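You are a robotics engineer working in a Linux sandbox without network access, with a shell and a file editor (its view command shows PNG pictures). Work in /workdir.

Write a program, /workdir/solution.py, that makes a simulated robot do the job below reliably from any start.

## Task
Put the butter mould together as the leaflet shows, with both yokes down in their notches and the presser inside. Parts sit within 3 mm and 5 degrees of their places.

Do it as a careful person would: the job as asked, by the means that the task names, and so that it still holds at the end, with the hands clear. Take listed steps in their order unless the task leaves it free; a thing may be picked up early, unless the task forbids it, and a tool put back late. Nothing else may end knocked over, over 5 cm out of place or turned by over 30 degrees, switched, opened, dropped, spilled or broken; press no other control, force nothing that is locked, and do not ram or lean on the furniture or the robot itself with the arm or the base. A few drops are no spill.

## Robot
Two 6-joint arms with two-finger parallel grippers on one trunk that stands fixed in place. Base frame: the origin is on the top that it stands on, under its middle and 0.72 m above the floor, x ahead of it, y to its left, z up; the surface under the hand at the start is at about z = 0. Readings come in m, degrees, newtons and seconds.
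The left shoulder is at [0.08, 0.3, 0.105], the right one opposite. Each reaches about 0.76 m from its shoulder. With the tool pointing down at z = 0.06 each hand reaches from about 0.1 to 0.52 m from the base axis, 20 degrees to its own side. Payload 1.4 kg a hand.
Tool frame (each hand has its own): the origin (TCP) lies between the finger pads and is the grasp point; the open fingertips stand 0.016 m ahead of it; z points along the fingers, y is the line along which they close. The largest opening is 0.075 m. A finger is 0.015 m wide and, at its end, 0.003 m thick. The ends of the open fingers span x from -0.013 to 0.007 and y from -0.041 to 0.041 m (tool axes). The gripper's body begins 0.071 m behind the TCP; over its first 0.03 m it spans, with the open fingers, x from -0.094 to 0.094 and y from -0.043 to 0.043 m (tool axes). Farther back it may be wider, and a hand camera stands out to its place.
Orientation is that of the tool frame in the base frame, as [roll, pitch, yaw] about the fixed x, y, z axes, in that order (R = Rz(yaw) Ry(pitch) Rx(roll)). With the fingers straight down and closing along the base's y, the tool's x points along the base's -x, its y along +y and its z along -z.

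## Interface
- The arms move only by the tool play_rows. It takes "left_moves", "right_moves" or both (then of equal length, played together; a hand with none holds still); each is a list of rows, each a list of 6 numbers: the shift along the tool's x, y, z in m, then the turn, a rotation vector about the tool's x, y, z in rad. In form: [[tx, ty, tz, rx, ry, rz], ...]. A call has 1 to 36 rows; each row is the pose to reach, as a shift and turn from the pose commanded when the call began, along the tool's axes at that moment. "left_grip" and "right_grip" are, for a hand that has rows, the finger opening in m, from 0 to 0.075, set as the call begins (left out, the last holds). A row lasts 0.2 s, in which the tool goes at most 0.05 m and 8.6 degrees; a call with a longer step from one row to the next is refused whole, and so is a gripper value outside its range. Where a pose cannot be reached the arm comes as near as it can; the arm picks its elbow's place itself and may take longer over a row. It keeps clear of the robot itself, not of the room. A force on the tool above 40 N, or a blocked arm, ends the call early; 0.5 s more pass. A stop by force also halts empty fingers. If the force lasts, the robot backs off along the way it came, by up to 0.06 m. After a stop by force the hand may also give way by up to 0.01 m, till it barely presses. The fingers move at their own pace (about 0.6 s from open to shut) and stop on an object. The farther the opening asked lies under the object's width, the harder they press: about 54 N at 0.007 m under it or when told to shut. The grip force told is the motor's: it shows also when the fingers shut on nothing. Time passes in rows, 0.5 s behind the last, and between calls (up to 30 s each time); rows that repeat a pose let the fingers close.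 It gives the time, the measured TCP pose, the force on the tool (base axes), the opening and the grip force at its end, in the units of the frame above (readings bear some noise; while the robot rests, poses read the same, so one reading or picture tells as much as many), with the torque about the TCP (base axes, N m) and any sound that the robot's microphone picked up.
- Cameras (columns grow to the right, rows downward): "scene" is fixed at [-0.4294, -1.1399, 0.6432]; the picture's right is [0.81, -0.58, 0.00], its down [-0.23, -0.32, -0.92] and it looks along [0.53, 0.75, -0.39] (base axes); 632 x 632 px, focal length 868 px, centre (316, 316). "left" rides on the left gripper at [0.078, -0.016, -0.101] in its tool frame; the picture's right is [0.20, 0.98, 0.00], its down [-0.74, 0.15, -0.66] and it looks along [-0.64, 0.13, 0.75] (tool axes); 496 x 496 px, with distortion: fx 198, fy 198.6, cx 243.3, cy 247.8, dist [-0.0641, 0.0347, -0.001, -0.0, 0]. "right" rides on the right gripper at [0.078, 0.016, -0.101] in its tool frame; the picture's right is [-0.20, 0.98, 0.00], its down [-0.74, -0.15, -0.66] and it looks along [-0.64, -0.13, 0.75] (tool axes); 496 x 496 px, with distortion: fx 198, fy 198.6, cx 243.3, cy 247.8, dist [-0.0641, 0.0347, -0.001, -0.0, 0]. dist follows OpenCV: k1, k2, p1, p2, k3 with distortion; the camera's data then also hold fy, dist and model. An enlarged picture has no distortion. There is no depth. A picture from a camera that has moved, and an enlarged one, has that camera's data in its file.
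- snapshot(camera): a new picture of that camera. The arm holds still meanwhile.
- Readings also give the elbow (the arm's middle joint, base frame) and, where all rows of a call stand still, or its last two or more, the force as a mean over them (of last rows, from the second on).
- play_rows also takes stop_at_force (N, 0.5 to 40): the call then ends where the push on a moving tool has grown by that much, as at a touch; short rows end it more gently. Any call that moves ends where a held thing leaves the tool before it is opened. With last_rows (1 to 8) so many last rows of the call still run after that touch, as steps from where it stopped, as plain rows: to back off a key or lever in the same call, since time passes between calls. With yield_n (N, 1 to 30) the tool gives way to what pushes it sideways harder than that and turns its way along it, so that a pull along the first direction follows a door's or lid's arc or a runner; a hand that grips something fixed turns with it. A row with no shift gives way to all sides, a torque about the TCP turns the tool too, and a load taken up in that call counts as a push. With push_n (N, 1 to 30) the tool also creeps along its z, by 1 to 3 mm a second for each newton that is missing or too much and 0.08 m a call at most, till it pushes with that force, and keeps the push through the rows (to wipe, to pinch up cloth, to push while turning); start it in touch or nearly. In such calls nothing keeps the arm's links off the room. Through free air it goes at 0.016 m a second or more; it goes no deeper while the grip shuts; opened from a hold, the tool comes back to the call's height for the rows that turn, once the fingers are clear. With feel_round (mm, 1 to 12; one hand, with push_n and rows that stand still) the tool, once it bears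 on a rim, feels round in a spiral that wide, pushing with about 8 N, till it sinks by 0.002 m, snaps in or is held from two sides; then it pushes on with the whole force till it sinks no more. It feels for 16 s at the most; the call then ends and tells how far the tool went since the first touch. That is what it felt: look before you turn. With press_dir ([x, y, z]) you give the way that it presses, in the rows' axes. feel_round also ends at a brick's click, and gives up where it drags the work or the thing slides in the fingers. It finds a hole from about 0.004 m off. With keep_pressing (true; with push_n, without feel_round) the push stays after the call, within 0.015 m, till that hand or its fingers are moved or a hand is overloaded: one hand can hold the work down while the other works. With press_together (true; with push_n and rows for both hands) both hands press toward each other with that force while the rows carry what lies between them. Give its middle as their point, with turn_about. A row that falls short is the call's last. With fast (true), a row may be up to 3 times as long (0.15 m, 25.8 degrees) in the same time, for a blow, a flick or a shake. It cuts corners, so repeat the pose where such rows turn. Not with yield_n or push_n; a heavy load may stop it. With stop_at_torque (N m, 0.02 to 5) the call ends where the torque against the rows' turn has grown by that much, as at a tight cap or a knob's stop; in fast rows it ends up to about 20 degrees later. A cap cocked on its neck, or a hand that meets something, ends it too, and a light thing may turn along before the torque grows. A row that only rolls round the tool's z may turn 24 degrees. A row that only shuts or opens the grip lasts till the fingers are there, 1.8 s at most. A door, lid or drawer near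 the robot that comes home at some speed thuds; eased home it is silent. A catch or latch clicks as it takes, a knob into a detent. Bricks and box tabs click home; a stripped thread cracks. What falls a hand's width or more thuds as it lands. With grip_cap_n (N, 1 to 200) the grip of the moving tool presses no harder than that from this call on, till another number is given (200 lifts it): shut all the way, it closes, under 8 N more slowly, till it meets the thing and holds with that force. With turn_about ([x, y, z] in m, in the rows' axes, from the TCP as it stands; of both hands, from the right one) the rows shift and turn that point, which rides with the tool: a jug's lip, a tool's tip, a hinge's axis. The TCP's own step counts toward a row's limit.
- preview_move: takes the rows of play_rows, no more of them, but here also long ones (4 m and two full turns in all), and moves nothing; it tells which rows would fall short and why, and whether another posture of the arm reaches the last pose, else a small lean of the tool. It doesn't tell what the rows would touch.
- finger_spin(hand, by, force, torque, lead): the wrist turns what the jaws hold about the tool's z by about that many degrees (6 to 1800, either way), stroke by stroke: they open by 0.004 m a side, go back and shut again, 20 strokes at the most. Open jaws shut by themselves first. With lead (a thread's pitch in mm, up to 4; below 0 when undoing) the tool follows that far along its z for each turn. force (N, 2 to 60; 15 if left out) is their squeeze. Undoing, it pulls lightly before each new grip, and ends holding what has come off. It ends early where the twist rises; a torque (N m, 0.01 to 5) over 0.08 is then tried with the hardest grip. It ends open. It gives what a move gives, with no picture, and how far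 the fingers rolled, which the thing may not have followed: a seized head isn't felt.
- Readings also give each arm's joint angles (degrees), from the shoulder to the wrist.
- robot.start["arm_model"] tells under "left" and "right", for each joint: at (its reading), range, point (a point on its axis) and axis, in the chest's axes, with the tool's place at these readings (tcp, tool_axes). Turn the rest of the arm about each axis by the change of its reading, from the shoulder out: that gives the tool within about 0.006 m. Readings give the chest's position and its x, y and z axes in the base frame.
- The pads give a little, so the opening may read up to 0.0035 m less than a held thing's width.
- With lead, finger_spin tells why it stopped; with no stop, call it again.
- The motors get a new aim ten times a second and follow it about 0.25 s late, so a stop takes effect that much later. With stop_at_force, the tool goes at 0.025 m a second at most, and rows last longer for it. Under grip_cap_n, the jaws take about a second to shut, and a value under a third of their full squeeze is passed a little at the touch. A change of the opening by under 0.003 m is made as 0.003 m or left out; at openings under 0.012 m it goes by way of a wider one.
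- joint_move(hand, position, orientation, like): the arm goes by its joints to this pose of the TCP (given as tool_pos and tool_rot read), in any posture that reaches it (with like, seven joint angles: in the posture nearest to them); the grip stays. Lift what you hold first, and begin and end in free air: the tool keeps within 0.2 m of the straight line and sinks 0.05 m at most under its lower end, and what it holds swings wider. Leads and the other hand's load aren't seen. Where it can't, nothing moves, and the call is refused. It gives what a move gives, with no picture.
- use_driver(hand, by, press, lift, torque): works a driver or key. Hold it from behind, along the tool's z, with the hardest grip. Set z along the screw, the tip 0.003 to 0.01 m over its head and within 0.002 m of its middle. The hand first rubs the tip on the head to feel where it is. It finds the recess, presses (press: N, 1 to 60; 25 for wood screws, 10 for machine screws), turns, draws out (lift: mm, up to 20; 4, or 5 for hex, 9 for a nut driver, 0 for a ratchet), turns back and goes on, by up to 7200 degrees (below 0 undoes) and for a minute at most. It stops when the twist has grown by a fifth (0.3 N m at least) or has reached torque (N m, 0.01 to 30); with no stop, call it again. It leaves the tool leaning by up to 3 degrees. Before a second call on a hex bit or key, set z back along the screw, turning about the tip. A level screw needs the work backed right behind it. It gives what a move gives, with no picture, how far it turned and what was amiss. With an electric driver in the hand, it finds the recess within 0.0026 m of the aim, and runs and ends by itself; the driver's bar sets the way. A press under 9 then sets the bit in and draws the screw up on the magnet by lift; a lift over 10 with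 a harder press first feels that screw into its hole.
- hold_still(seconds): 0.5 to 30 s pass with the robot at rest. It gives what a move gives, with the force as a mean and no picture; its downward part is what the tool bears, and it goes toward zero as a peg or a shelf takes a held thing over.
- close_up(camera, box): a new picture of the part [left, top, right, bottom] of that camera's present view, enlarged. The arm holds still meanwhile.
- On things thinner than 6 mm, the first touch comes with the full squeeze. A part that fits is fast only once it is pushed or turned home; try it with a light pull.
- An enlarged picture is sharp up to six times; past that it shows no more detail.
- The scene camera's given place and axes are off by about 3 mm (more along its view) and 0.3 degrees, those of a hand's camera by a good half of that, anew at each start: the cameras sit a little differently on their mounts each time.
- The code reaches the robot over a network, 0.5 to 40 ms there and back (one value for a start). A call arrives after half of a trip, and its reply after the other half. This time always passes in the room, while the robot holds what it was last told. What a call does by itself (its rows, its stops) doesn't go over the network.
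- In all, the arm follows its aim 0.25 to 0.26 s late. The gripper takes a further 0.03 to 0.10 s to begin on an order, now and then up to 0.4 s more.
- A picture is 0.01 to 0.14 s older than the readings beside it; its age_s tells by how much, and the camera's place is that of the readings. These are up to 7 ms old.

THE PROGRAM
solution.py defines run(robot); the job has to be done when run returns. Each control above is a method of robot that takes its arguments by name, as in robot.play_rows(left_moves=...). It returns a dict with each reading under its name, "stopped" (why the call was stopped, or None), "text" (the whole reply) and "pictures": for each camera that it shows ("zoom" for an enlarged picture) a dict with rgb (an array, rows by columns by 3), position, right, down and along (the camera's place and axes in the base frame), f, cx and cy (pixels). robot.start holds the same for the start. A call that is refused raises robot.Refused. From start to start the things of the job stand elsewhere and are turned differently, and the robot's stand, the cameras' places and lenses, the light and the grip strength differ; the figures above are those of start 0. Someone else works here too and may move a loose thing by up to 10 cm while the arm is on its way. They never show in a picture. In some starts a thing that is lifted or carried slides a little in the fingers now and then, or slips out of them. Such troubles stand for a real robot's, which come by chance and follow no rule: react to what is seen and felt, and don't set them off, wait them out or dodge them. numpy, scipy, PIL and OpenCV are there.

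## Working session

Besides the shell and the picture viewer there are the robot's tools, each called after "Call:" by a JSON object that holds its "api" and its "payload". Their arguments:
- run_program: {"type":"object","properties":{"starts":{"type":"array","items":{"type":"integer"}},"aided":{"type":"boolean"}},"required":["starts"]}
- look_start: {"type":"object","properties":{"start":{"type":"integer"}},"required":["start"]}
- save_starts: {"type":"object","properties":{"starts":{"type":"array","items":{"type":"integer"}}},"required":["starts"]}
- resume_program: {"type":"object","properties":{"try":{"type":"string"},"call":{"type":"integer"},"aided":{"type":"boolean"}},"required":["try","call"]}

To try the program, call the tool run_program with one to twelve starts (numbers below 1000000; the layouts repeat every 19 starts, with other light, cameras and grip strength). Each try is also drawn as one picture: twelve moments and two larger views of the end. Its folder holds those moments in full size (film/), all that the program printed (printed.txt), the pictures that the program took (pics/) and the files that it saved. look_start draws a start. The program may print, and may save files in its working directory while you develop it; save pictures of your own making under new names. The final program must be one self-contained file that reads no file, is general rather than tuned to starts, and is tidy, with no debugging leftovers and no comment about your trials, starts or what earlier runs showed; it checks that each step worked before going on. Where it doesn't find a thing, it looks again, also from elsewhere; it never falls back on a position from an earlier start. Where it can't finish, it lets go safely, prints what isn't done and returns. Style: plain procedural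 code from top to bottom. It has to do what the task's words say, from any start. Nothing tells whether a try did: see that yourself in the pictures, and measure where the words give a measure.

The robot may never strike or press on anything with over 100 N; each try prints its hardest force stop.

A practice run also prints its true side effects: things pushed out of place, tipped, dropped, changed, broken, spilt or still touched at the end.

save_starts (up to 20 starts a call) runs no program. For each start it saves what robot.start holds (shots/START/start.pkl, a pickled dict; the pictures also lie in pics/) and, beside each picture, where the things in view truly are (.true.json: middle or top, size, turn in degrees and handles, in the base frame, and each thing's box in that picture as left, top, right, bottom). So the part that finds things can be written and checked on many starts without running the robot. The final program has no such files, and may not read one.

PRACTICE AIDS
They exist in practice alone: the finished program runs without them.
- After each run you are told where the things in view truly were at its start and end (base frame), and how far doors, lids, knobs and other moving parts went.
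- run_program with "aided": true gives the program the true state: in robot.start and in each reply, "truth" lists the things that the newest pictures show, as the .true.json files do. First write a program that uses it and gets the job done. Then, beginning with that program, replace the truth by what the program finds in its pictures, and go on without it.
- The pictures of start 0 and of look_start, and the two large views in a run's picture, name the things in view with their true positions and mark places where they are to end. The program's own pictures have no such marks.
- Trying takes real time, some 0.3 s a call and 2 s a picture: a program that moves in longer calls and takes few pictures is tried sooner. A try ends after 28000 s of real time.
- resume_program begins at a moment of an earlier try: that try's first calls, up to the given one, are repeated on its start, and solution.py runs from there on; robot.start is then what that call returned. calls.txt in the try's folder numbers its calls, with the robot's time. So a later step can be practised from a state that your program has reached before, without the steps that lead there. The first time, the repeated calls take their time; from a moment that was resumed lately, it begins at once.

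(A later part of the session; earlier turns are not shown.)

```bash
cd /workdir; cat src/a_geom.py
```

```text
"""Put the butter mould together: two sides, two ends, two yokes, the presser.

The parts are known shapes. Their edges are matched to the pictures, which
tells both where they are and how far the arms are from what they read. Each
part is then led into its place along a path on which the fit guides it.

Lengths are in metres and angles in radians, except that at() and the tables
of shapes and paths are in millimetres, and turn() and these tables in degrees.
"""
import copy
import itertools

import cv2
import numpy as np
from numpy.linalg import inv, norm
from scipy.ndimage import distance_transform_edt, gaussian_filter1d, maximum_filter1d
from scipy.spatial.transform import Rotation

MM = 1e-3
DEG = np.pi / 180
HANDS = ("left", "right")
BOTH = (1, -1)


class Setback(Exception):
    """A step did not work. The job goes on from how things then stand."""


# ---------------------------------------------------------------- geometry

def at(x=0, y=0, z=0):
    pose = np.eye(4)
    pose[:3, 3] = x * MM, y * MM, z * MM
    return pose


def spin(axis, angle):
    """Poses turned about axis 0, 1 or 2, one for each angle."""
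    angle = np.asarray(angle, float)
    pose = np.tile(np.eye(4), angle.shape + (1, 1))
    a, b = (axis + 1) % 3, (axis + 2) % 3
    pose[..., a, a] = pose[..., b, b] = np.cos(angle)
    pose[..., b, a] = np.sin(angle)
    pose[..., a, b] = -np.sin(angle)
    return pose


def turn(x=0, y=0, z=0):
    return spin(2, z * DEG) @ spin(1, y * DEG) @ spin(0, x * DEG)


def pose_of(twist):
    """Poses for shifts and rotation vectors."""
    pose = np.tile(np.eye(4), twist.shape[:-1] + (1, 1))
    pose[..., :3, :3] = Rotation.from_rotvec(twist[..., 3:]).as_matrix()
    pose[..., :3, 3] = twist[..., :3]
    return pose


def levelled(pose, z):
    """A pose stood upright at this height."""
    return at(*pose[:2, 3] / MM, z / MM) @ spin(2, np.arctan2(pose[1, 0], pose[0, 0]))


def twist_of(pose):
    return np.concatenate([pose[..., :3, 3], Rotation.from_matrix(pose[..., :3, :3]).as_rotvec()], -1)


def moved(pose, points):
    return points @ np.swapaxes(pose[..., :3, :3], -1, -2) + pose[..., None, :3, 3]


def corners(box):
    return np.array(list(itertools.product(*box)))


def lattice(box, step):
    """Points on the faces of a box, no farther apart than step."""
    axes = [np.linspace(lo, hi, int(np.ceil((hi - lo) / step)) + 1) for lo, hi in box]
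    points = corners(axes)
    return points[np.isclose(points[:, :, None], np.asarray(box)).any((1, 2))]


# -------------------------------------------------------------- kinematics

JOINT_LOW = np.array([-115, -45, 20, -87, -75, -117]) * DEG
JOINT_HIGH = np.array([115, 105, 155, 87, 75, 117]) * DEG


def arm_frames(arm, q):
    """Frames of the upper arm, the forearm, the wrist and the tool at joint angles q."""
    shoulder = arm["foot"] @ spin(2, q[..., 0]) @ at(20) @ spin(1, q[..., 1])
    forearm = shoulder @ at(z=264) @ spin(1, q[..., 2])
    wrist = forearm @ at(-60, 0, 245) @ spin(1, q[..., 3]) @ at(z=74)
    return shoulder, forearm, wrist, wrist @ spin(0, q[..., 4]) @ spin(2, q[..., 5]) @ at(44, 0, 166)


def tool_at(arm, q):
    return arm_frames(arm, q)[3]


def joints_for(arm, tool):
    """Joint angles for tool poses, elbow up; NaN where a pose is out of reach."""
    wrist = inv(arm["foot"]) @ tool @ at(-44, 0, -166)
    x, y, z = (wrist[..., i, 3] for i in range(3))
    swing = np.arctan2(y, x)
    axes = spin(2, -swing) @ wrist
    pitch = np.arctan2(axes[..., 0, 2], axes[..., 2, 2]) % (2 * np.pi)
    out = np.hypot(x, y) - 0.020 - 0.074 * np.sin(pitch)
    up = z - 0.074 * np.cos(pitch)
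    upper, fore = 0.264, np.hypot(0.245, 0.060)
    cosine = (out ** 2 + up ** 2 - upper ** 2 - fore ** 2) / (2 * upper * fore)
    bend = np.arccos(np.where(np.abs(cosine) < 1, cosine, np.nan))
    shoulder = np.arctan2(out, up) - np.arctan2(fore * np.sin(bend), upper + fore * np.cos(bend))
    elbow = bend + np.arctan2(0.060, 0.245)
    return np.stack([swing, shoulder, elbow, pitch - shoulder - elbow,
                     -np.arcsin(np.clip(axes[..., 1, 2], -1, 1)),
                     np.arctan2(axes[..., 1, 0], axes[..., 1, 1])], -1)


def jacobian(arm, q, point=np.eye(4)):
    """Twist of a frame fixed to the tool, in its own axes, for each joint's turn."""
    here = inv(tool_at(arm, q) @ point)
    return twist_of(here @ tool_at(arm, q + 1e-5 * np.eye(6)) @ point).T / 1e-5


# ------------------------------------------------------------------ shapes
# A part's frame has its origin in the middle of its underside, x along its
# length and z up. A tone is the log brightness of a face that looks up, that
# of an upright face, and the log ratio of red to blue, all against the bench.

def span(middle, width):
    return [middle - width / 2, middle + width / 2]


def block(length, width, height):
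    return [span(0, length), span(0, width), [0, height]]


def within(boxes, points):
    return ((points[..., None, :] > boxes[..., 0]) & (points[..., None, :] < boxes[..., 1])).all(-1).any(-1)


def face_samples(boxes, bounds):
    """Points scattered over the outside of some boxes, and the normal at each."""
    rng = np.random.default_rng(0)
    points = rng.uniform(bounds[:, 0] - MM, bounds[:, 1] + MM, (30000, 3))
    normals = rng.choice(np.r_[np.eye(3), -np.eye(3)], len(points))
    on_face = within(boxes, points - MM * normals) & ~within(boxes, points + MM * normals)
    return np.float32([points[on_face][:400], normals[on_face][:400]])


def make_shape(tone, solid, cut=(), rounds=()):
    """Boxes and edge samples of solid less cut, and of round lengths on the z axis, each as radius, bottom and top."""
    solid, cut = (np.reshape(b, (-1, 3, 2)) * MM for b in (solid, cut))
    grid = [np.unique(np.concatenate([solid, cut])[:, axis]) for axis in range(3)]
    cells = np.stack(np.meshgrid(*[(g[1:] + g[:-1]) / 2 for g in grid], indexing="ij"), -1)
    full = within(solid, cells) & ~within(cut, cells)

    boxes, covered = [], ~full
    for low in np.argwhere(full):
        if not covered[tuple(low)]:
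            high = low + 1
            for axis, step in enumerate(np.eye(3, dtype=int)):
                while high[axis] < full.shape[axis] and full[tuple(map(slice, low, high + step))].all():
                    high += step
            covered[tuple(map(slice, low, high))] = True
            boxes.append([[g[a], g[b]] for g, a, b in zip(grid, low, high)])

    points, along, outward, edge = [], [], [], []
    for a in range(3):
        b, c = (a + 1) % 3, (a + 2) % 3
        padded = np.pad(full, 1).transpose(a, b, c)
        for j, k in np.ndindex(len(grid[b]), len(grid[c])):
            start = 0
            for around, run in itertools.groupby(map(tuple, padded[:, j:j + 2, k:k + 2].reshape(-1, 4))):
                stop = start + len(list(run))
                if sum(around) % 2:
                    first, last = grid[a][start - 1], grid[a][stop - 1]
                    count = max(min(7, int((last - first) / MM)), int((last - first) / (4 * MM)))
                    away = np.array([0, *(np.array(around) @ [[1, 1], [1, -1], [-1, 1], [-1, -1]])])
                    edge += [len(edge)] * count
                    for place in np.linspace(first, last, count + 2)[1:-1]:
                        points.append(np.roll([place, grid[b][j], grid[c][k]], a))
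                        along.append(np.eye(3)[a])
                        outward.append(np.roll(away, a))
                start = stop

    # The outline of something round is sampled on its axis, with the radius to either side.
    radii, hull = [0] * len(points), list(solid)
    for radius, *ends in np.multiply(rounds, MM):
        hull.append([span(0, 2 * radius), span(0, 2 * radius), ends])
        boxes += [[span(0, 2 * radius * np.cos(a)), span(0, 2 * radius * np.sin(a)), ends] for a in np.arange(11, 90, 22.5) * DEG]
        for way in BOTH:
            edge += [len(edge)] * 7
            points += [[0, 0, z] for z in np.linspace(*ends, 13)[3:-3]]
            along += [[0, 0, 1]] * 7
            outward += [[0, 0, 0]] * 7
            radii += [way * 1.01 * radius] * 7
    boxes = np.array(boxes)
    bounds = np.stack([boxes[..., 0].min(0), boxes[..., 1].max(0)], -1)
    return {"tone": tone, "boxes": boxes, "points": np.array(points), "along": np.array(along), "radii": np.c_[radii],
            "outward": np.array(outward, float), "edge": np.array(edge), "hull": np.array(hull),
            "bounds": bounds, "middle": at(*bounds.mean(1) / MM), "faces": face_samples(boxes, bounds),
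            "skin": np.vstack([lattice(box, 16 * MM) for box in hull])}


SHAPES = {
    "base": make_shape((0.41, -0.10, 0.56), [block(204, 108, 22)],
                       [[span(0, 184.8), span(36 * s, 12.8), [12, 22]] for s in BOTH]
                       + [[span(60 * s, 10.8), span(0, 72), [12, 22]] for s in BOTH]),
    "side": make_shape((0.39, -0.08, 0.60), [block(184, 12, 75)],
                       [[span(60 * s, 11), [-6, -2], [0, 75]] for s in BOTH]
                       + [[span(78 * s, 15), span(0, 12), [67, 75]] for s in BOTH]),
    "end": make_shape((0.04, -0.39, 0.94), [block(66.8, 10, 75)]),
    "yoke": make_shape((-0.28, -0.75, 0.62), [block(109, 14, 38)], [block(85, 14, 22)]),
    "presser": make_shape((0.25, -0.09, 0.68), [block(108, 58, 14)], rounds=[(9, 14, 74), (14, 76, 92)]),
    "side rack": make_shape((-0.36, -0.85, 0.64), [block(212, 86, 18)], [[span(0, 185), span(28 * s, 13), [8, 18]] for s in BOTH]),
    "end rack": make_shape((-0.36, -0.85, 0.66), [block(95, 80, 18)], [[span(0, 68), span(26 * s, 11), [8, 18]] for s in BOTH]),
    "leaflet": make_shape((0.75, 0.75, 0.10), [[span(0, 420), [0, 305], [0, 2]]]),
}
THINGS = ("base", "side rack", "end rack", "leaflet", "presser",
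          "side 1", "side 2", "end 1", "end 2", "yoke 1", "yoke 2")
FIXED = ("side rack", "end rack", "leaflet")
IN_RACK = {"side rack": {"side 1": at(0, 28, 8), "side 2": at(0, -28, 8)},
           "end rack": {"end 1": at(0, 26, 8), "end 2": at(0, -26, 8)}}
LEAFLET_LEAN = turn(x=60, z=-90)
KNOB = np.array([span(0, 14), span(0, 14), [78, 94]]) * MM
HOLLOW = np.array([block(112, 62, 85)]) * MM
WORKSPACE = np.array([[[0, 620], [-740, 740], [-10, 200]]]) * MM

# The places of the parts in the base's frame, in the leaflet's order. The
# sides' housings look inward.
SEATS = {
    "side": [turn(z=a) @ at(0, 36, 12) for a in (0, 180)],
    "end": [turn(z=a) @ at(0, 60, 12) for a in (90, 270)],
    "yoke": [turn(z=a) @ at(0, 78, 57) for a in (90, 270)],
    "presser": [at(z=22)],
}
# Turns that leave a part looking the same.
SAME = {"side": [turn()], "end": [turn(), turn(z=180)], "yoke": [turn(), turn(z=180)],
        "presser": [turn(), turn(z=180)]}
# Turns about its middle that leave a part's outline much the same.
ALIKE = {"side": [turn(z=180), turn(x=180), turn(y=180)], "end": [turn(y=90)], "yoke": [turn(x=180)], "presser": []}


def kind_of(name):
    return name.rstrip(" 12")


def shape_of(name):
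    return SHAPES[kind_of(name)]


def laid(kind, rotation, point=(0, 0, 0)):
    """The pose of a part that rests on the bench turned like this, with this point of it over the origin."""
    x, y, _ = rotation[:3, :3] @ point
    return at(-x, -y, -moved(rotation, SHAPES[kind]["skin"])[:, 2].min() / MM) @ rotation


# How a part may stand or lie on the bench, by how many new grasps it takes to get it upright.
FLAT, ON_END = [turn(x=90), turn(x=-90)], [turn(y=90), turn(y=-90)]
ON_KNOB = [turn(x=102), turn(x=-102), turn(y=118.5), turn(y=-118.5)]
STANCES = {kind: [[laid(kind, rotation) for rotation in level] for level in [[turn()], *others]] for kind, others in
           {"side": [FLAT], "end": [FLAT + ON_END], "yoke": [ON_END, [*FLAT, turn(x=180)]], "presser": [ON_KNOB]}.items()}


def squared(name, pose):
    """The nearest pose in which a part rests squarely on the bench."""
    stance = max(sum(STANCES[kind_of(name)], []), key=lambda stance: stance[2, :3] @ pose[2, :3])
    return levelled(pose @ inv(stance), 0) @ stance


def look_alikes(name, pose):
    middle = shape_of(name)["middle"]
    return [pose @ middle @ rotation @ inv(middle) for rotation in ALIKE[kind_of(name)]]


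# One finger in the tool's frame, from its inner face outward.
FINGER = np.array([[x, y, z] for x, thick, z in [(7, 4, 17), (-9, 4, 17), (20, 17, -55), (22, 17, -72),
                                                 (-44, 12, -42), (-70, 17, -68)]
                   for y in (0, thick)]) * MM

# The arm as balls (x, y, z, radius) in the frames that arm_frames() gives.
FINGER_BALLS = np.array([[x, radius, z, radius] for z, back, front, radius in
                         [(14, -7, 5, 2), (4, -13, 6, 2.6), (-6, -18, 7, 3.3), (-18, -25, 9, 4.2),
                          (-30, -32, 10, 5), (-44, -40, 12, 6), (-58, -53, 14, 7)]
                         for x in np.linspace(back, front, int((front - back) / 14) + 2)]) * MM
LINK_BALLS = [np.array(balls) * MM for balls in (
    [[0, 0, z, 45] for z in (120, 155, 190, 225, 264)],
    [[-40, 0, 0, 50]] + [[-60, 0, z, 40] for z in (35, 70, 105, 140, 175, 210, 245)],
    [[0, 0, -35, 42], [0, 0, 0, 40], [-35, 0, 0, 40], [-65, 0, 0, 40]],
    [[x, y, -78, 14] for x in np.linspace(-82, 6, 5) for y in np.linspace(-43, 43, 5)]
    + [[-44, 0, z, 34] for z in (-105, -135)] + [[0, 0, -128, 16], [25, 0, -124, 16], [52, 0, -120, 18], [85, 0, -110, 30]])]


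TRUNK = at(z=110) @ turn(y=-20)
TRUNK_BALLS = np.array([[0, 0, 0.05, 0.06], *([*moved(TRUNK, [[0, 0, z]])[0], 0.03] for z in np.arange(0, 0.55, 0.02))])


def fingers(opening):
    return [(FINGER + [0, opening / 2, 0]) * [1, s, 1] for s in BOTH]


def arm_balls(arm, q, opening):
    """Middles, at joint angles q, and radii of the balls that cover the arm."""
    jaws = [(FINGER_BALLS + [0, opening / 2, 0, 0]) * [1, s, 1, 1] for s in BOTH]
    links = LINK_BALLS[:3] + [np.vstack(LINK_BALLS[3:] + jaws)]
    middles = [moved(frame, balls[:, :3]) for frame, balls in zip(arm_frames(arm, q), links)]
    return np.concatenate(middles, -2), np.vstack(links)[:, 3]
```

```bash
cd /workdir; sed -n 1,260p src/b_vision.py; cat dev/debug.py | head -150
```

```text
# ------------------------------------------------------------------ belief
# The belief holds the poses of the things, for each camera the offsets of its
# arm's joints and a further slack of its pose, and one covariance over all of
# these. A thing that is on a hand or on the base has its pose in that frame.

CAMERAS = HANDS + ("scene",)
SLOT = {key: np.arange(6) + 6 * i for i, key in enumerate(
    [(camera, part) for camera in CAMERAS for part in ("offset", "slack")] + list(THINGS))}


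def spread(x, y, z, about_x, about_y, about_z, frame=np.eye(4)):
    """Covariance of a twist with these deviations along and about the axes of a frame."""
    deviations = np.array([x * MM, y * MM, z * MM, about_x * DEG, about_y * DEG, about_z * DEG])
    axes = np.kron(np.eye(2), frame[:3, :3])
    axes[:3, 3:] = np.cross(frame[:3, 3], frame[:3, :3].T).T
    return axes @ np.diag(deviations ** 2) @ axes.T


def lying_spread(pose, shift, yaw):
    """Covariance, in its own axes, of a thing that may shift and turn on the bench."""
    level = np.eye(4)
    level[:3, :3] = pose[:3, :3].T
    return spread(shift, shift, 0.02 * shift, 0.02 * yaw, 0.02 * yaw, yaw, level)


def held_spread(name, pose, shift):
    """Covariance, in its own axes, of a part that may slide in the fingers. The presser may also roll between them."""
    roll = shift if name == "presser" else 0.05
    return spread(shift, 0.05, shift, 0.5 * roll, 1.3 * shift, roll, inv(pose))


SLACK = spread(2, 2, 2, 0.35, 0.35, 0.35)


def new_belief(arms):
    belief = {"pose": {}, "on": {}, "cov": np.eye(6 * len(SLOT)) * 1e-10,
              "offset": {camera: np.zeros(6) for camera in CAMERAS},
              "slack": {camera: np.zeros(6) for camera in CAMERAS}}
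    for hand, arm in arms.items():
        to_joints = inv(jacobian(arm, arm["q"]))
        widen(belief, (hand, "offset"),
              to_joints @ spread(9, 9, 7, 3, 3, 3) @ to_joints.T + np.eye(6) * (0.3 * DEG) ** 2)
        widen(belief, (hand, "slack"), SLACK)
    widen(belief, ("scene", "slack"), spread(3, 3, 5, 0.3, 0.3, 0.3))
    return belief


def widen(belief, key, cov):
    belief["cov"][np.ix_(SLOT[key], SLOT[key])] += cov


def fade(belief, key, kept, cov):
    """Keep only this share of what is known of an unknown; the rest has this covariance."""
    belief["cov"][SLOT[key]] *= kept
    belief["cov"][:, SLOT[key]] *= kept
    widen(belief, key, (1 - kept ** 2) * cov)


def put(belief, name, pose, cov, on=None):
    belief["pose"][name] = pose
    belief["on"][name] = on
    fade(belief, name, 0, cov)


def corrected(belief, change):
    belief = copy.deepcopy(belief)
    for camera, part in itertools.product(CAMERAS, ("offset", "slack")):
        belief[part][camera] += change[SLOT[camera, part]]
    for name, pose in belief["pose"].items():
        belief["pose"][name] = pose @ pose_of(change[SLOT[name]])
    return belief


def standing(belief):
    """The poses in the robot's frame of the things that no hand holds."""
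    return {name: belief["pose"]["base"] @ pose if belief["on"][name] else pose
            for name, pose in belief["pose"].items() if belief["on"][name] not in HANDS}


def true_tool(belief, arm, q):
    return tool_at(arm, q + belief["offset"][arm["hand"]]) @ pose_of(belief["slack"][arm["hand"]])


def motor_joints(belief, arm, tool):
    """What the joints have to read for the tool to be truly at these poses."""
    return joints_for(arm, tool @ inv(pose_of(belief["slack"][arm["hand"]]))) - belief["offset"][arm["hand"]]


# ---------------------------------------------------------------- pictures

def camera_pose(picture):
    pose = np.eye(4)
    pose[:3, :3] = Rotation.from_matrix(np.transpose([picture[k] for k in ("right", "down", "along")])).as_matrix()
    pose[:3, 3] = picture["position"]
    return pose


def as_tones(logs):
    return np.stack([logs.mean(-1), logs[..., 0] - logs[..., 2]], -1)


def make_view(belief, camera, picture, arms):
    """A picture with its camera, its tones against the bench, and what the robot leaves open of it."""
    colours = cv2.GaussianBlur(picture["rgb"].astype(np.float32), (0, 0), 0.7) + 12
    arm = arms.get(camera)
    view = {"camera": camera, "arms": copy.deepcopy(arms), "colours": colours, "given": camera_pose(picture),
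            "f": picture["f"], "centre": np.array([picture["cx"], picture["cy"]]) - 0.5}
    hidden = np.zeros(colours.shape[:2], np.uint8)
    if arm:
        view["arms"][camera]["q"] = joints_for(arm, view["given"] @ inv(arm["mount"]))
        palm = corners([[-0.1, 0.021], [-0.058, 0.058], [-0.13, -0.066]])
        for points in fingers(arm["width"]) + [palm]:
            paint(hidden, view, moved(inv(arm["mount"]), points))
        rays = pixel_rays(view, np.indices(hidden.shape)[::-1].reshape(2, -1).T) @ arm["mount"][:3, :3].T
        hidden[(rays[:, 2] < -0.45 * rays[:, 0]).reshape(hidden.shape)] = 1
    balls = list(TRUNK_BALLS)
    for other in arms.values():
        if other is not arm:
            balls += [*np.c_[arm_balls(other, other["q"] + belief["offset"][other["hand"]], other["width"])],
                      [*other["foot"][:3, 3], 0.06]]
    balls = np.array(balls)
    for middle, radius in zip(moved(from_world(belief, view), balls[:, :3]), balls[:, 3]):
        if middle[2] > 0.1:
            cv2.circle(hidden, project(view, middle).astype(int), int(radius * view["f"] / middle[2]), 1, -1)
    view["open"] = cv2.erode(1 - hidden, np.ones((7, 7), np.uint8), borderValue=0) > 0
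    tones = as_tones(np.log(colours))
    grey = view["open"] & (np.abs(tones[..., 1]) < 0.2) & (np.abs(tones[..., 0] - 4.6) < 0.5)
    view["tones"] = tones - (np.median(tones[grey], 0) if grey.sum() > 500 else np.float32([4.65, 0]))
    return view


def from_world(belief, view):
    """The pose of the robot's frame in that of the view's camera."""
    arm = view["arms"].get(view["camera"])
    if arm:
        return inv(true_tool(belief, arm, arm["q"]) @ arm["mount"])
    return inv(view["given"] @ pose_of(belief["slack"][view["camera"]]))


def project(view, points):
    return points[..., :2] / np.maximum(points[..., 2:], 0.01) * view["f"] + view["centre"]


def pixel_rays(view, pixels):
    return np.c_[(pixels - view["centre"]) / view["f"], np.ones(len(pixels))]


def paint(mask, view, points):
    if points[:, 2].max() > 0.02:
        cv2.fillConvexPoly(mask, cv2.convexHull(project(view, points).round().astype(np.int32)), 1)


def lookup(layer, pixels):
    """Values of a layer at pixels; outside it, those of its rim."""
    column = np.clip(pixels[..., 0] + 0.5, 0, layer.shape[1] - 1).astype(int)
    row = np.clip(pixels[..., 1] + 0.5, 0, layer.shape[0] - 1).astype(int)
    return layer[row, column]


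def in_camera(belief, view):
    """The poses of the known things in the camera's frame, and the direction of up."""
    world = from_world(belief, view)
    poses = {name: world @ pose for name, pose in standing(belief).items()}
    for arm in view["arms"].values():
        if arm["load"]:
            poses[arm["load"]] = world @ true_tool(belief, arm, arm["q"]) @ belief["pose"][arm["load"]]
    return poses, world[:3, 2]


def cast(poses, up, rays):
    """For rays from the camera: how far the first thing is, in ray lengths, and its tone there."""
    reach = np.full(len(rays), np.inf)
    tone = np.zeros((len(rays), 2))
    for name, pose in poses.items():
        shape = shape_of(name)
        eye = inv(pose)[:3, 3]
        pace = 1 / (rays @ pose[:3, :3] + 1e-12)
        ends = (shape["bounds"] - eye[:, None]) * pace[:, :, None]
        near = np.flatnonzero(ends.min(2).max(1).clip(0) < ends.max(2).min(1))
        ends = (shape["boxes"] - eye[:, None]) * pace[near, None, :, None]
        entries = ends.min(3)
        entry = entries.max(2)
        entry[(entry > ends.max(3).min(2)) | (entry < 0)] = np.inf
        first = entry.argmin(1)
        hit = entry.min(1) < reach[near]
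        which = near[hit]
        axis = entries[hit, first[hit]].argmax(1)
        reach[which] = entry.min(1)[hit]
        lit = (-np.sign(pace[which, axis]) * (up @ pose[:3, :3])[axis]).clip(0)
        if name == "base" or name in IN_RACK:
            lit *= eye[2] + reach[which] / pace[which, 2] > 15 * MM
        top, upright, red = shape["tone"]
        tone[which] = np.c_[upright + (top - upright) * lit, np.full(len(which), red)]
    return reach, tone


def edge_points(pose, shape):
    """The edge samples of a shape in the frame of the camera that sees it at this pose."""
    points = moved(pose, shape["points"])
    aside = np.cross(points, pose[:3, 2])
    return points + shape["radii"] * aside / norm(aside, axis=1, keepdims=True)


def visible_edges(belief, view, names):
    """The edge samples of these things that should show, with the step in tone across each."""
    poses, up = in_camera(belief, view)
    edges = {"name": [], "index": [], "step": [], "axis": [], "fellows": [], "own": []}
    for name in names:
        shape, pose = shape_of(name), poses[name]
        points = edge_points(pose, shape) + 0.1 * MM * shape["outward"] @ pose[:3, :3].T
        pixels = project(view, points)
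        # The near half of what a hand holds lies before its fingers.
        own = (belief["on"][name] == view["camera"]) & (moved(belief["pose"][name], shape["points"])[:, 0] > 15 * MM)
        own &= ((pixels > 8) & (pixels < len(view["open"]) - 8)).all(1)
        index = np.flatnonzero((points[:, 2] > 0.03) & (own | lookup(view["open"], pixels)))
        index = index[cast(poses, up, points[index])[0] > 1]
        pixels, normals, _ = edge_geometry(view, pose, shape, index)
        step = np.zeros((len(index), 2))
        for shown, scene in ((True, poses), (False, {name: pose})):
            rows = lookup(view["open"], pixels) == shown
            for way in BOTH:
                step[rows] += way * cast(scene, up, pixel_rays(view, (pixels + way * 1.3 * normals)[rows]))[1]
        strong = norm(step, axis=1) > np.where(shape["radii"][index, 0], 0.4, 0.25)
        index = index[strong]
        edges["name"] += [name] * len(index)
        edges["index"] += list(index)
        edges["step"] += list(step[strong])
        edges["axis"] += list(shape["along"][index].argmax(1))
        edges["fellows"] += list(np.bincount(shape["edge"][index])[shape["edge"][index]])
        edges["own"] += list(own[index])
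    return {key: np.array(values) for key, values in edges.items()}


def edge_geometry(view, pose, shape, index):
    """Pixels and normals of edge samples, and how a shift of the sample moves it along the normal."""
    points = edge_points(pose, shape)[index]
    pixels = project(view, points)
    along = project(view, points + MM * shape["along"][index] @ pose[:3, :3].T) - pixels
    normals = along[:, ::-1] * [1, -1] / (norm(along, axis=1, keepdims=True) + 1e-9)
    depth = np.maximum(points[:, 2:], 0.01)
    return pixels, normals, np.c_[normals, -(normals * points[:, :2] / depth).sum(1)] * view["f"] / depth


def linearise(belief, view, edges):
    """Pixels and normals of the edges, and their motion along the normals with each unknown."""
    poses, _ = in_camera(belief, view)
    count, camera = len(edges["name"]), view["camera"]
    carrier = inv(view["arms"][camera]["mount"]) if camera in HANDS else np.eye(4)
    pixels, normals, slope = np.zeros((count, 2)), np.zeros((count, 2)), np.zeros((count, 6 * len(SLOT)))
    for name in np.unique(edges["name"]):
        rows = np.flatnonzero(edges["name"] == name)
        shape, pose, index = shape_of(name), poses[name], edges["index"][rows]
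        pixels[rows], normals[rows], pull = edge_geometry(view, pose, shape, index)
        movers = [(name, pose, 1), ((camera, "slack"), carrier, -1)]
        on = belief["on"][name]
        if on:
            movers.append(((on, "slack") if on in HANDS else on, pose @ inv(belief["pose"][name]), 1))
        for key, frame, sign in movers:


# ===== development patch =====
import time as _time, pickle as _pickle, builtins as _b
np.set_printoptions(precision=1, suppress=True, linewidth=200)
exec(open('/workdir/dev/overlay.py').read())
_n = [0]; _calls = [0]
def log(*a):
    with open('log.txt', 'a') as f: _b.print(*a, file=f)
def print(*a):
    _b.print('[%d]' % _calls[0], *a); log('>>>', '[%d]' % _calls[0], *a)
class _Counted:
    def __init__(s, r): s.r = r; s.start = r.start; s.Refused = r.Refused; s.truth = None; s.places = {}
    def __getattr__(s, k):
        f = getattr(s.r, k)
        def g(**kw):
            _calls[0] += 1; r = f(**kw); s.reply = r
            if r.get('truth'): s.truth = r['truth']
            odd = [l[:160] for l in r['text'].split('\n') if 'short' in l or 'thud' in l or 'sound' in l.lower()]
            if r.get('stopped') or odd: print('  !!', k, r.get('stopped'), odd[:2])
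            return r
        return g
_new_state = new_state
def new_state(robot): return _new_state(_Counted(robot))
_update = update
def update(state, view):
    _pickle.dump(({k: v for k, v in state.items() if k in ('belief', 'rng', 'surveyed', 'arms', 'lost', 'trusted')}, view['camera'], _calls[0], state['robot'].truth), open('u%03d.pkl' % (_n[0] + 1), 'wb'))
    return _update(state, view)
_KIND = (('base', 'base'), ('side', 'side'), (' end', 'end'), ('yoke', 'yoke'), ('press', 'presser'))
def truth_errors(state):
    b = state['belief']; P = standing(b); out = []; E = []
    for a in state['arms'].values():
        if a['load']: P[a['load']] = held_pose(state, a)
    for t in state['robot'].truth or []:
        k = [k for key, k in _KIND if key in t['name']]
        if not k: continue
        c = [(moved(T, shape_of(n)['bounds'].mean(1)[None])[0] - t['centre'], n) for n, T in P.items() if kind_of(n) == k[0]]
        if c:
            e, n = min(c, key=lambda x: norm(x[0])); E.append((n, e, np.array(t['centre']), t['tilt']))
    E = [x for x in E if x[0] not in state['lost']]
    if not E: return ''
    near = [e for n, e, c, _ in E if n == 'base' and norm(e) < .012] or [np.median([e for n, e, c, _ in E], 0)]
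    for n, e, c, tilt in E:
        d = e - near[0] * [1, 1, 0]
        if b['on'][n] in HANDS: d = d @ P[n][:3, :3]
        if norm(d) > (.0025 if b['on'][n] else .009): out.append('%s%s' % (n.replace(' ', ''), (d * 1e3).round().astype(int)))
        bt = np.degrees(np.arccos(P[n][2, 2].clip(-1, 1)))
        if abs(tilt - bt) > 2 or tilt > 1 and b['on'][n] == 'base': out.append('%s-tilt%d/%d' % (n.replace(' ', ''), tilt, round(bt)))
    return ' ERR ' + ' '.join(out) if out else ''
_look = look
def look(state, camera, *a):
    t = _time.time(); view = _look(state, camera, *a); _n[0] += 1
    rgb = (view['colours'] - 12).clip(0, 255).astype('u1')
    cv2.imwrite('v%03d.jpg' % _n[0], overlay(state['belief'], view, rgb, 1.6 if rgb.shape[0] < 560 else 1.25))
    log('  look', _n[0], 'c%d' % _calls[0], camera, ' '.join('%s:%d/%.2f' % (k.replace(' ', ''), *v) for k, v in view['seen'].items() if v[0] > 15 and (v[1] < .6 or k == 'base' or state['belief']['on'].get(k) in HANDS)),
        'LOST %s' % sorted(state['lost']) if state['lost'] else '', truth_errors(state) if state['surveyed'] else '')
    return view
def dump(state, name):
    _pickle.dump({k: v for k, v in state.items() if k != 'robot'}, open(name + '.pkl', 'wb'))
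def undump(robot, path):
    state = _pickle.load(open(path, 'rb')); state['robot'] = _Counted(robot)
    state.setdefault('lost', set()); state.setdefault('hint', {}); state.setdefault('near', {}); state.setdefault('tried', []); state.setdefault('setbacks', 0)
    for a in state['arms'].values(): a.setdefault('tried', [])
    return state
_seat = [None]
def rep(state, arm, tag):
    if not _seat[0] or not arm['load']: return
    seat, same, (sx, sy) = _seat[0]; p = at(*np.multiply(WAYS[kind_of(arm['load'])][0], (sx, sy, 1)))
    e = twist_of(inv(state['belief']['pose']['base'] @ seat @ p) @ held_pose(state, arm) @ same @ p) * (sx, sy, 1, sy, sx, sx * sy)
    log('     ', tag, e[:3] * 1e3, np.degrees(e[3:]), 'F', state['robot'].reply.get(arm['hand'] + '_wrist_force', ''))
_fit = fit
def fit(state, arm, seat, same, mirror):
    dump(state, 'fit%03d' % _calls[0]); log(' fit', arm['load'], 'call', _calls[0], arm['hand'], mirror, 'hold', inv(state['belief']['pose'][arm['load']])[:3, 3] * 1e3)
    _seat[0] = (seat, same, mirror); b0 = state['belief']['pose']['base']
    try: _fit(state, arm, seat, same, mirror)
    finally:
        rep(state, arm, 'end')
        e = twist_of(inv(b0) @ state['belief']['pose']['base']); log('  base moved', e[:2] * 1e3, '%.1f' % np.degrees(e[5]), 'q', np.degrees(arm['q']).round())
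        _seat[0] = None
_lead_along = lead_along
STEPWISE = False
def lead_along(state, arm, poses, forces):
    k = kind_of(arm['load'])
    if len(poses) == sum(s[7] for s in WAYS[k][2]) and np.ptp(poses[:, 2, 3]) > .005:
        rep(state, arm, 'hover')
        if STEPWISE:
            held = state["belief"]["pose"][arm["load"]]; i = 0
            path = motor_joints(state["belief"], arm, poses @ inv(held))
            aims = leading(arm, path + np.array([force * pressing(arm, q, held) for q, force in zip(path, forces)]))
            for st in WAYS[k][2][1:]:
                play(state, arm, aims[i:i + st[7]]); i += st[7]; rep(state, arm, st[:7])
            return
    _lead_along(state, arm, poses, forces); rep(state, arm, 'led')
def _timed(f):
    def g(*a, **k):
        t = _time.time(); r = f(*a, **k)
        if _time.time() - t > 3: log('  (%s %.1fs)' % (f.__name__, _time.time() - t))
        return r
    return g
choose_grasp = _timed(choose_grasp); route = _timed(route); best_spot = _timed(best_spot); search_upright = _timed(search_upright)
_settle = settle
def settle(state, arm, tool, point, tol):
    r = _settle(state, arm, tool, point, tol)
    e = twist_of(inv(true_tool(state["belief"], arm, arm["q"]) @ point) @ tool @ point)
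    if r > 1.5: log('  settle', e[:3] * 1e3, np.degrees(e[3:]))
    return r
_go_on = go_on
def go_on(state):
    dump(state, 'st%03d' % _calls[0]); return _go_on(state)
_pick = pick
def pick(state, arm, name, hold):
    log('TAKE', name, arm['hand'], 'call', _calls[0], hold[:3, 3] * 1e3, hold[:3, 2]); return _pick(state, arm, name, hold)
_stand_down = stand_down
def stand_down(state, arm, *a):
    log('STAND', arm['load'], 'call', _calls[0]); return _stand_down(state, arm, *a)
_leans = leans
def leans(state, seat):
    r = _leans(state, seat)
    if _seat[0]: log('      leans %.1f %.1f' % r)
    return r
_update2 = update
def update(state, view):
    before = dict(state['belief']['pose']); _update2(state, view)
    for n, p in before.items():
        d = twist_of(inv(p) @ state['belief']['pose'][n]) * [1e3, 1e3, 1e3, 57, 57, 57]
        if state['surveyed'] and (norm(d[:3]) > (2.8 if state['belief']['on'][n] else 7) or abs(d[4:]).max() > 3): log('   SHIFTED', n, 'held' if state['belief']['on'][n] in HANDS else '', d)
_search = search_tumbled
def search_tumbled(state, view, name, *a):
    t = _time.time(); r = _search(state, view, name, *a)
    if r:
        p = state['belief']['pose'][name]; log('   FOUND', name, (p @ shape_of(name)['middle'])[:3, 3] * 1e3, 'up', p[2, :3] * 10, '%.1fs' % (_time.time() - t))
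    else: log('   sought', name, 'near', state['near'][name] * 1e3, '%.1fs' % (_time.time() - t))
    return r
_nudge = nudge
def nudge(state, name):
    log('NUDGE', name, 'call', _calls[0]); return _nudge(state, name)
```

```bash
cd /workdir; cat dev/lib.py | head -40; ls runs | tail -12; grep -n "fit \|>>>\|STAND\|TAKE" runs/031_start74/log.txt | cut -c1-220 | head -50
```

```text
import glob,pickle,json,sys,os,time
src=''.join(open(f).read() for f in sorted(glob.glob('/workdir/src/*.py')))
exec(compile(src,'src','exec'))
np.set_printoptions(precision=2,suppress=True,linewidth=200)
def overlay(belief,view,rgb,scale=2,names=None):
    im=cv2.resize(np.ascontiguousarray(rgb[:,:,::-1]),None,fx=scale,fy=scale,interpolation=cv2.INTER_CUBIC)
    m=cv2.resize(view['open'].astype('u1'),None,fx=scale,fy=scale); cv2.drawContours(im,cv2.findContours(m,cv2.RETR_LIST,cv2.CHAIN_APPROX_NONE)[0],-1,(255,80,0),1)
    e=visible_edges(belief,view,names or list(in_camera(belief,view)[0]))
    if len(e['name']):
        px,nr,_=linearise(belief,view,e); off,cl=nearest_ridges(view,e,px,nr,2)
        for u,o,c in zip(px,off,cl): cv2.circle(im,tuple(np.round(((u+.5)*scale-.5)*4).astype(int)),4,(0,255,0) if abs(o)<1 and c>.5 else (0,0,255),-1,cv2.LINE_AA,2)
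    return im
def truth_poses(truth):
    B={}; n={}
    for t in truth:
        c=t['centre']; nm=t['name']; a=t['yaw']
        for key,k,z,da in(('base','base',0,0),('side','side',8,0),(' end','end',8,90),('yoke','yoke',0,90),('press','presser',0,0),('leaf','leaflet',0,0)):
            if key in nm: B.setdefault(k,[]).append(at(c[0]*1e3,c[1]*1e3,z)@turn(z=a+da))
    return B
from PIL import Image
def load_look(run,n,offset=0):
    st,cam,call,truth=pickle.load(open('/workdir/runs/%s/u%03d.pkl'%(run,n),'rb'))
    fs=sorted(glob.glob('/workdir/runs/%s/pics/*_zoom.png'%run))
    f=sorted(fs,key=lambda x:int(os.path.basename(x).split('_')[0]))[n-1]
    pic=json.load(open(f[:-4]+'.json')); pic['rgb']=np.array(Image.open(f).convert('RGB'))
    st.setdefault('lost',set()); st.setdefault('hint',{})
    return st,cam,pic,truth
030_start65
030_start66
030_start67
030_start68
031_start69
031_start70
031_start71
031_start72
031_start73
031_start74
031_start75
031_start76
10:TAKE side 2 right call 21 [ 0.  0. 52.] [ 0.3  0.  -1. ]
14: fit side 2 call 36 right (1, 1) hold [-0.4 -0.  50.5]
29:TAKE side 1 left call 56 [ 0.  0. 52.] [ 0.1  0.  -1. ]
33:STAND side 1 call 67
37:TAKE side 1 right call 79 [ 0.  0. 52.] [-0.1  0.  -1. ]
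41: fit side 1 call 91 right (1, 1) hold [ 0.1  0.3 51.4]
54:TAKE end 1 right call 110 [ 0.  0. 54.] [ 0.1  0.  -1. ]
58: fit end 1 call 122 right (1, 1) hold [ 1.1 -0.4 53.2]
60:>>> [124]   !! play_rows None ['heard: thud']
62:>>> [125] Setback: end 1 has left the fingers
66:TAKE end 2 right call 129 [ 0.  0. 54.] [ 0.3  0.  -1. ]
70: fit end 2 call 140 right (1, 1) hold [-1.2 -0.2 53.2]
91:TAKE end 1 right call 161 [ 0.  0. 54.] [ 0.6 -0.  -0.8]
95:STAND end 1 call 172
100:TAKE end 1 right call 185 [ 0.  0. 54.] [ 0.3  0.  -1. ]
104: fit end 1 call 196 right (1, 1) hold [-0.5 -0.  53. ]
123:TAKE yoke 1 right call 216 [ 0.   0.  43.7] [-0.5  0.  -0.8]
127: fit yoke 1 call 228 right (-1, 1) hold [-0.9 -0.5 43. ]
129:>>> [230]   !! play_rows None ['heard: thud']
131:>>> [231] Setback: yoke 1 has left the fingers
135:TAKE yoke 1 right call 236 [ 0.   0.  44.5] [-0.3  0.  -1. ]
139: fit yoke 1 call 249 right (1, 1) hold [-0.8 -0.2 45.6]
152:TAKE yoke 2 left call 264 [ 0.   0.  42.8] [ 0.6  0.  -0.8]
157: fit yoke 2 call 281 left (-1, 1) hold [-0.1  2.6 44.6]
158:>>> [283]   !! play_rows None ['left hand out of reach, approached as far as the arm can: row 8 (row 8: the arm would meet the other arm; short by 0.026 m and 0.0 degrees)']
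161:>>> [287]   !! play_rows None ['left hand out of reach, approached as far as the arm can: row 1 (row 1: the arm would meet the other arm; short by 0.004 m and 0.0 degrees)']
162:>>> [289]   !! play_rows None ['left hand out of reach, approached as far as the arm can: row 1 (row 1: the arm would meet the other arm; short by 0.004 m and 0.0 degrees)']
163:>>> [291]   !! play_rows None ['left hand out of reach, approached as far as the arm can: row 1 (row 1: the arm would meet the other arm; short by 0.005 m and 0.0 degrees)']
164:>>> [293]   !! play_rows None ['left hand out of reach, approached as far as the arm can: row 1 (row 1: the arm would meet the other arm; short by 0.007 m and 0.0 degrees)']
168:>>> [294] Setback: yoke 2 could not be lined up
169: fit yoke 2 call 294 left (-1, 1) hold [ 1.   2.9 44. ]
170:>>> [295]   !! play_rows None ['left hand out of reach, approached as far as the arm can: row 5 (row 5: the arm would meet the other arm; short by 0.004 m and 0.0 degrees)']
174:>>> [300]   !! play_rows None ['left hand out of reach, approached as far as the arm can: row 1 (row 1: the arm would meet the other arm; short by 0.005 m and 0.0 degrees)']
175:>>> [302]   !! play_rows None ['left hand out of reach, approached as far as the arm can: row 1 (row 1: the arm would meet the other arm; short by 0.004 m and 0.0 degrees)']
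176:>>> [304]   !! play_rows None ['left hand out of reach, approached as far as the arm can: row 1 (row 1: the arm would meet the other arm; short by 0.006 m and 0.0 degrees)']
177:>>> [306]   !! play_rows None ['left hand out of reach, approached as far as the arm can: row 1 (row 1: the arm would meet the other arm; short by 0.005 m and 0.0 degrees)']
181:>>> [307] Setback: yoke 2 could not be lined up
182: fit yoke 2 call 307 left (-1, 1) hold [ 1.4  3.  43.9]
183:>>> [308]   !! play_rows None ['left hand out of reach, approached as far as the arm can: row 5 (row 5: the arm would meet the other arm; short by 0.006 m and 0.0 degrees)']
187:>>> [313]   !! play_rows None ['left hand out of reach, approached as far as the arm can: row 1 (row 1: the arm would meet the other arm; short by 0.005 m and 0.0 degrees)']
188:>>> [315]   !! play_rows None ['left hand out of reach, approached as far as the arm can: row 1 (row 1: the arm would meet the other arm; short by 0.006 m and 0.0 degrees)']
189:>>> [317]   !! play_rows None ['left hand out of reach, approached as far as the arm can: row 1 (row 1: the arm would meet the other arm; short by 0.006 m and 0.0 degrees)']
190:>>> [319]   !! play_rows None ['left hand out of reach, approached as far as the arm can: row 1 (row 1: the arm would meet the other arm; short by 0.005 m and 0.0 degrees)']
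194:>>> [320] Setback: yoke 2 could not be lined up
195: fit yoke 2 call 320 left (-1, 1) hold [ 1.5  3.  43.7]
196:>>> [321]   !! play_rows None ['left hand out of reach, approached as far as the arm can: row 5 (row 5: the arm would meet the other arm; short by 0.004 m and 0.0 degrees)']
200:>>> [326]   !! play_rows None ['left hand out of reach, approached as far as the arm can: row 2 (row 2: the arm would meet the other arm; short by 0.015 m and 1.0 degrees)']
201:>>> [328]   !! play_rows None ['left hand out of reach, approached as far as the arm can: row 1 (row 1: the arm would meet the other arm; short by 0.004 m and 0.0 degrees)']
202:>>> [330]   !! play_rows None ['left hand out of reach, approached as far as the arm can: row 1 (row 1: the arm would meet the other arm; short by 0.004 m and 0.0 degrees)']
203:>>> [332]   !! play_rows None ['left hand out of reach, approached as far as the arm can: row 1 (row 1: the arm would meet the other arm; short by 0.007 m and 0.0 degrees)']
```

```bash
cd /workdir; grep -n ">>>\|STAND\|TAKE\|FOUND\|sought" runs/031_start73/log.txt | cut -c1-200 | head -90
```

```text
11:TAKE side 2 left call 18 [ 0.  0. 52.] [ 0.5  0.  -0.8]
28:TAKE side 1 left call 50 [ 0.  0. 52.] [ 0.1  0.  -1. ]
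32:STAND side 1 call 62
36:TAKE side 1 right call 72 [ 0.  0. 52.] [ 0.1  0.  -1. ]
53:TAKE end 2 right call 100 [ 0.  0. 54.] [ 0.3  0.  -1. ]
75:TAKE end 1 right call 134 [ 0.  0. 54.] [ 0.3  0.  -1. ]
81:>>> [148]   !! play_rows None ['heard: thud, thud']
83:>>> [149] Setback: end 1 has left the fingers
84:   sought end 1 near [ 280.5 -135.5  185.8] 2.2s
86:   sought end 1 near [ 280.5 -135.5  185.8] 3.0s
88:   sought end 1 near [ 280.5 -135.5  185.8] 1.8s
90:   sought end 1 near [ 280.5 -135.5  185.8] 1.8s
92:   sought end 1 near [ 280.5 -135.5  185.8] 1.0s
94:   sought end 1 near [ 280.5 -135.5  185.8] 0.8s
96:   sought end 1 near [ 280.5 -135.5  185.8] 0.8s
98:   sought end 1 near [ 280.5 -135.5  185.8] 1.3s
100:   sought end 1 near [ 280.5 -135.5  185.8] 2.0s
102:   sought end 1 near [ 280.5 -135.5  185.8] 0.8s
104:   sought end 1 near [ 280.5 -135.5  185.8] 1.3s
106:   sought end 1 near [ 280.5 -135.5  185.8] 1.5s
108:   sought end 1 near [ 280.5 -135.5  185.8] 0.8s
110:   sought end 1 near [ 280.5 -135.5  185.8] 0.9s
112:   sought end 1 near [ 280.5 -135.5  185.8] 1.2s
114:   sought end 1 near [ 280.5 -135.5  185.8] 1.4s
116:   sought end 1 near [ 280.5 -135.5  185.8] 2.0s
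118:   sought end 1 near [ 280.5 -135.5  185.8] 2.2s
120:   sought end 1 near [ 280.5 -135.5  185.8] 1.7s
122:   sought end 1 near [ 280.5 -135.5  185.8] 0.9s
124:   sought end 1 near [ 280.5 -135.5  185.8] 2.3s
126:   sought end 1 near [ 280.5 -135.5  185.8] 1.6s
128:>>> [197] Setback: end 1 is not found
129:   sought end 1 near [ 280.5 -135.5  185.8] 2.4s
131:   sought end 1 near [ 280.5 -135.5  185.8] 2.7s
133:   sought end 1 near [ 280.5 -135.5  185.8] 1.3s
135:   sought end 1 near [ 280.5 -135.5  185.8] 1.4s
137:   sought end 1 near [ 280.5 -135.5  185.8] 0.9s
139:   sought end 1 near [ 280.5 -135.5  185.8] 0.9s
141:   sought end 1 near [ 280.5 -135.5  185.8] 0.8s
143:   sought end 1 near [ 280.5 -135.5  185.8] 1.3s
145:   sought end 1 near [ 280.5 -135.5  185.8] 2.3s
147:   sought end 1 near [ 280.5 -135.5  185.8] 0.9s
149:   sought end 1 near [ 280.5 -135.5  185.8] 1.4s
151:   sought end 1 near [ 280.5 -135.5  185.8] 1.0s
153:   sought end 1 near [ 280.5 -135.5  185.8] 0.9s
155:   sought end 1 near [ 280.5 -135.5  185.8] 0.9s
157:   sought end 1 near [ 280.5 -135.5  185.8] 1.1s
159:   sought end 1 near [ 280.5 -135.5  185.8] 0.9s
161:   sought end 1 near [ 280.5 -135.5  185.8] 1.0s
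163:   sought end 1 near [ 280.5 -135.5  185.8] 2.3s
165:   sought end 1 near [ 280.5 -135.5  185.8] 1.0s
167:   sought end 1 near [ 280.5 -135.5  185.8] 0.9s
169:   sought end 1 near [ 280.5 -135.5  185.8] 1.9s
171:   sought end 1 near [ 280.5 -135.5  185.8] 1.5s
173:>>> [245] Setback: end 1 is not found
174:   sought end 1 near [ 280.5 -135.5  185.8] 2.5s
176:   sought end 1 near [ 280.5 -135.5  185.8] 2.8s
178:   sought end 1 near [ 280.5 -135.5  185.8] 1.4s
180:   sought end 1 near [ 280.5 -135.5  185.8] 1.5s
182:   sought end 1 near [ 280.5 -135.5  185.8] 0.9s
184:   sought end 1 near [ 280.5 -135.5  185.8] 1.3s
186:   sought end 1 near [ 280.5 -135.5  185.8] 0.9s
188:   sought end 1 near [ 280.5 -135.5  185.8] 1.6s
190:   sought end 1 near [ 280.5 -135.5  185.8] 2.4s
192:   sought end 1 near [ 280.5 -135.5  185.8] 1.3s
194:   sought end 1 near [ 280.5 -135.5  185.8] 1.4s
196:   sought end 1 near [ 280.5 -135.5  185.8] 1.0s
198:   sought end 1 near [ 280.5 -135.5  185.8] 1.0s
200:   sought end 1 near [ 280.5 -135.5  185.8] 1.2s
202:   sought end 1 near [ 280.5 -135.5  185.8] 0.8s
204:   sought end 1 near [ 280.5 -135.5  185.8] 0.8s
206:   sought end 1 near [ 280.5 -135.5  185.8] 1.0s
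208:   sought end 1 near [ 280.5 -135.5  185.8] 2.4s
210:   sought end 1 near [ 280.5 -135.5  185.8] 1.4s
212:   sought end 1 near [ 280.5 -135.5  185.8] 0.9s
214:   sought end 1 near [ 280.5 -135.5  185.8] 2.7s
216:   sought end 1 near [ 280.5 -135.5  185.8] 1.4s
218:>>> [293] Setback: end 1 is not found
219:   sought end 1 near [ 280.5 -135.5  185.8] 1.0s
221:   sought end 1 near [ 280.5 -135.5  185.8] 2.8s
223:   sought end 1 near [ 280.5 -135.5  185.8] 1.4s
225:   sought end 1 near [ 280.5 -135.5  185.8] 2.3s
227:   sought end 1 near [ 280.5 -135.5  185.8] 0.8s
229:   sought end 1 near [ 280.5 -135.5  185.8] 0.9s
231:   sought end 1 near [ 280.5 -135.5  185.8] 0.9s
233:   sought end 1 near [ 280.5 -135.5  185.8] 2.0s
235:   sought end 1 near [ 280.5 -135.5  185.8] 2.3s
237:   sought end 1 near [ 280.5 -135.5  185.8] 1.3s
239:   sought end 1 near [ 280.5 -135.5  185.8] 2.3s
241:   sought end 1 near [ 280.5 -135.5  185.8] 2.3s
243:   sought end 1 near [ 280.5 -135.5  185.8] 0.9s
```

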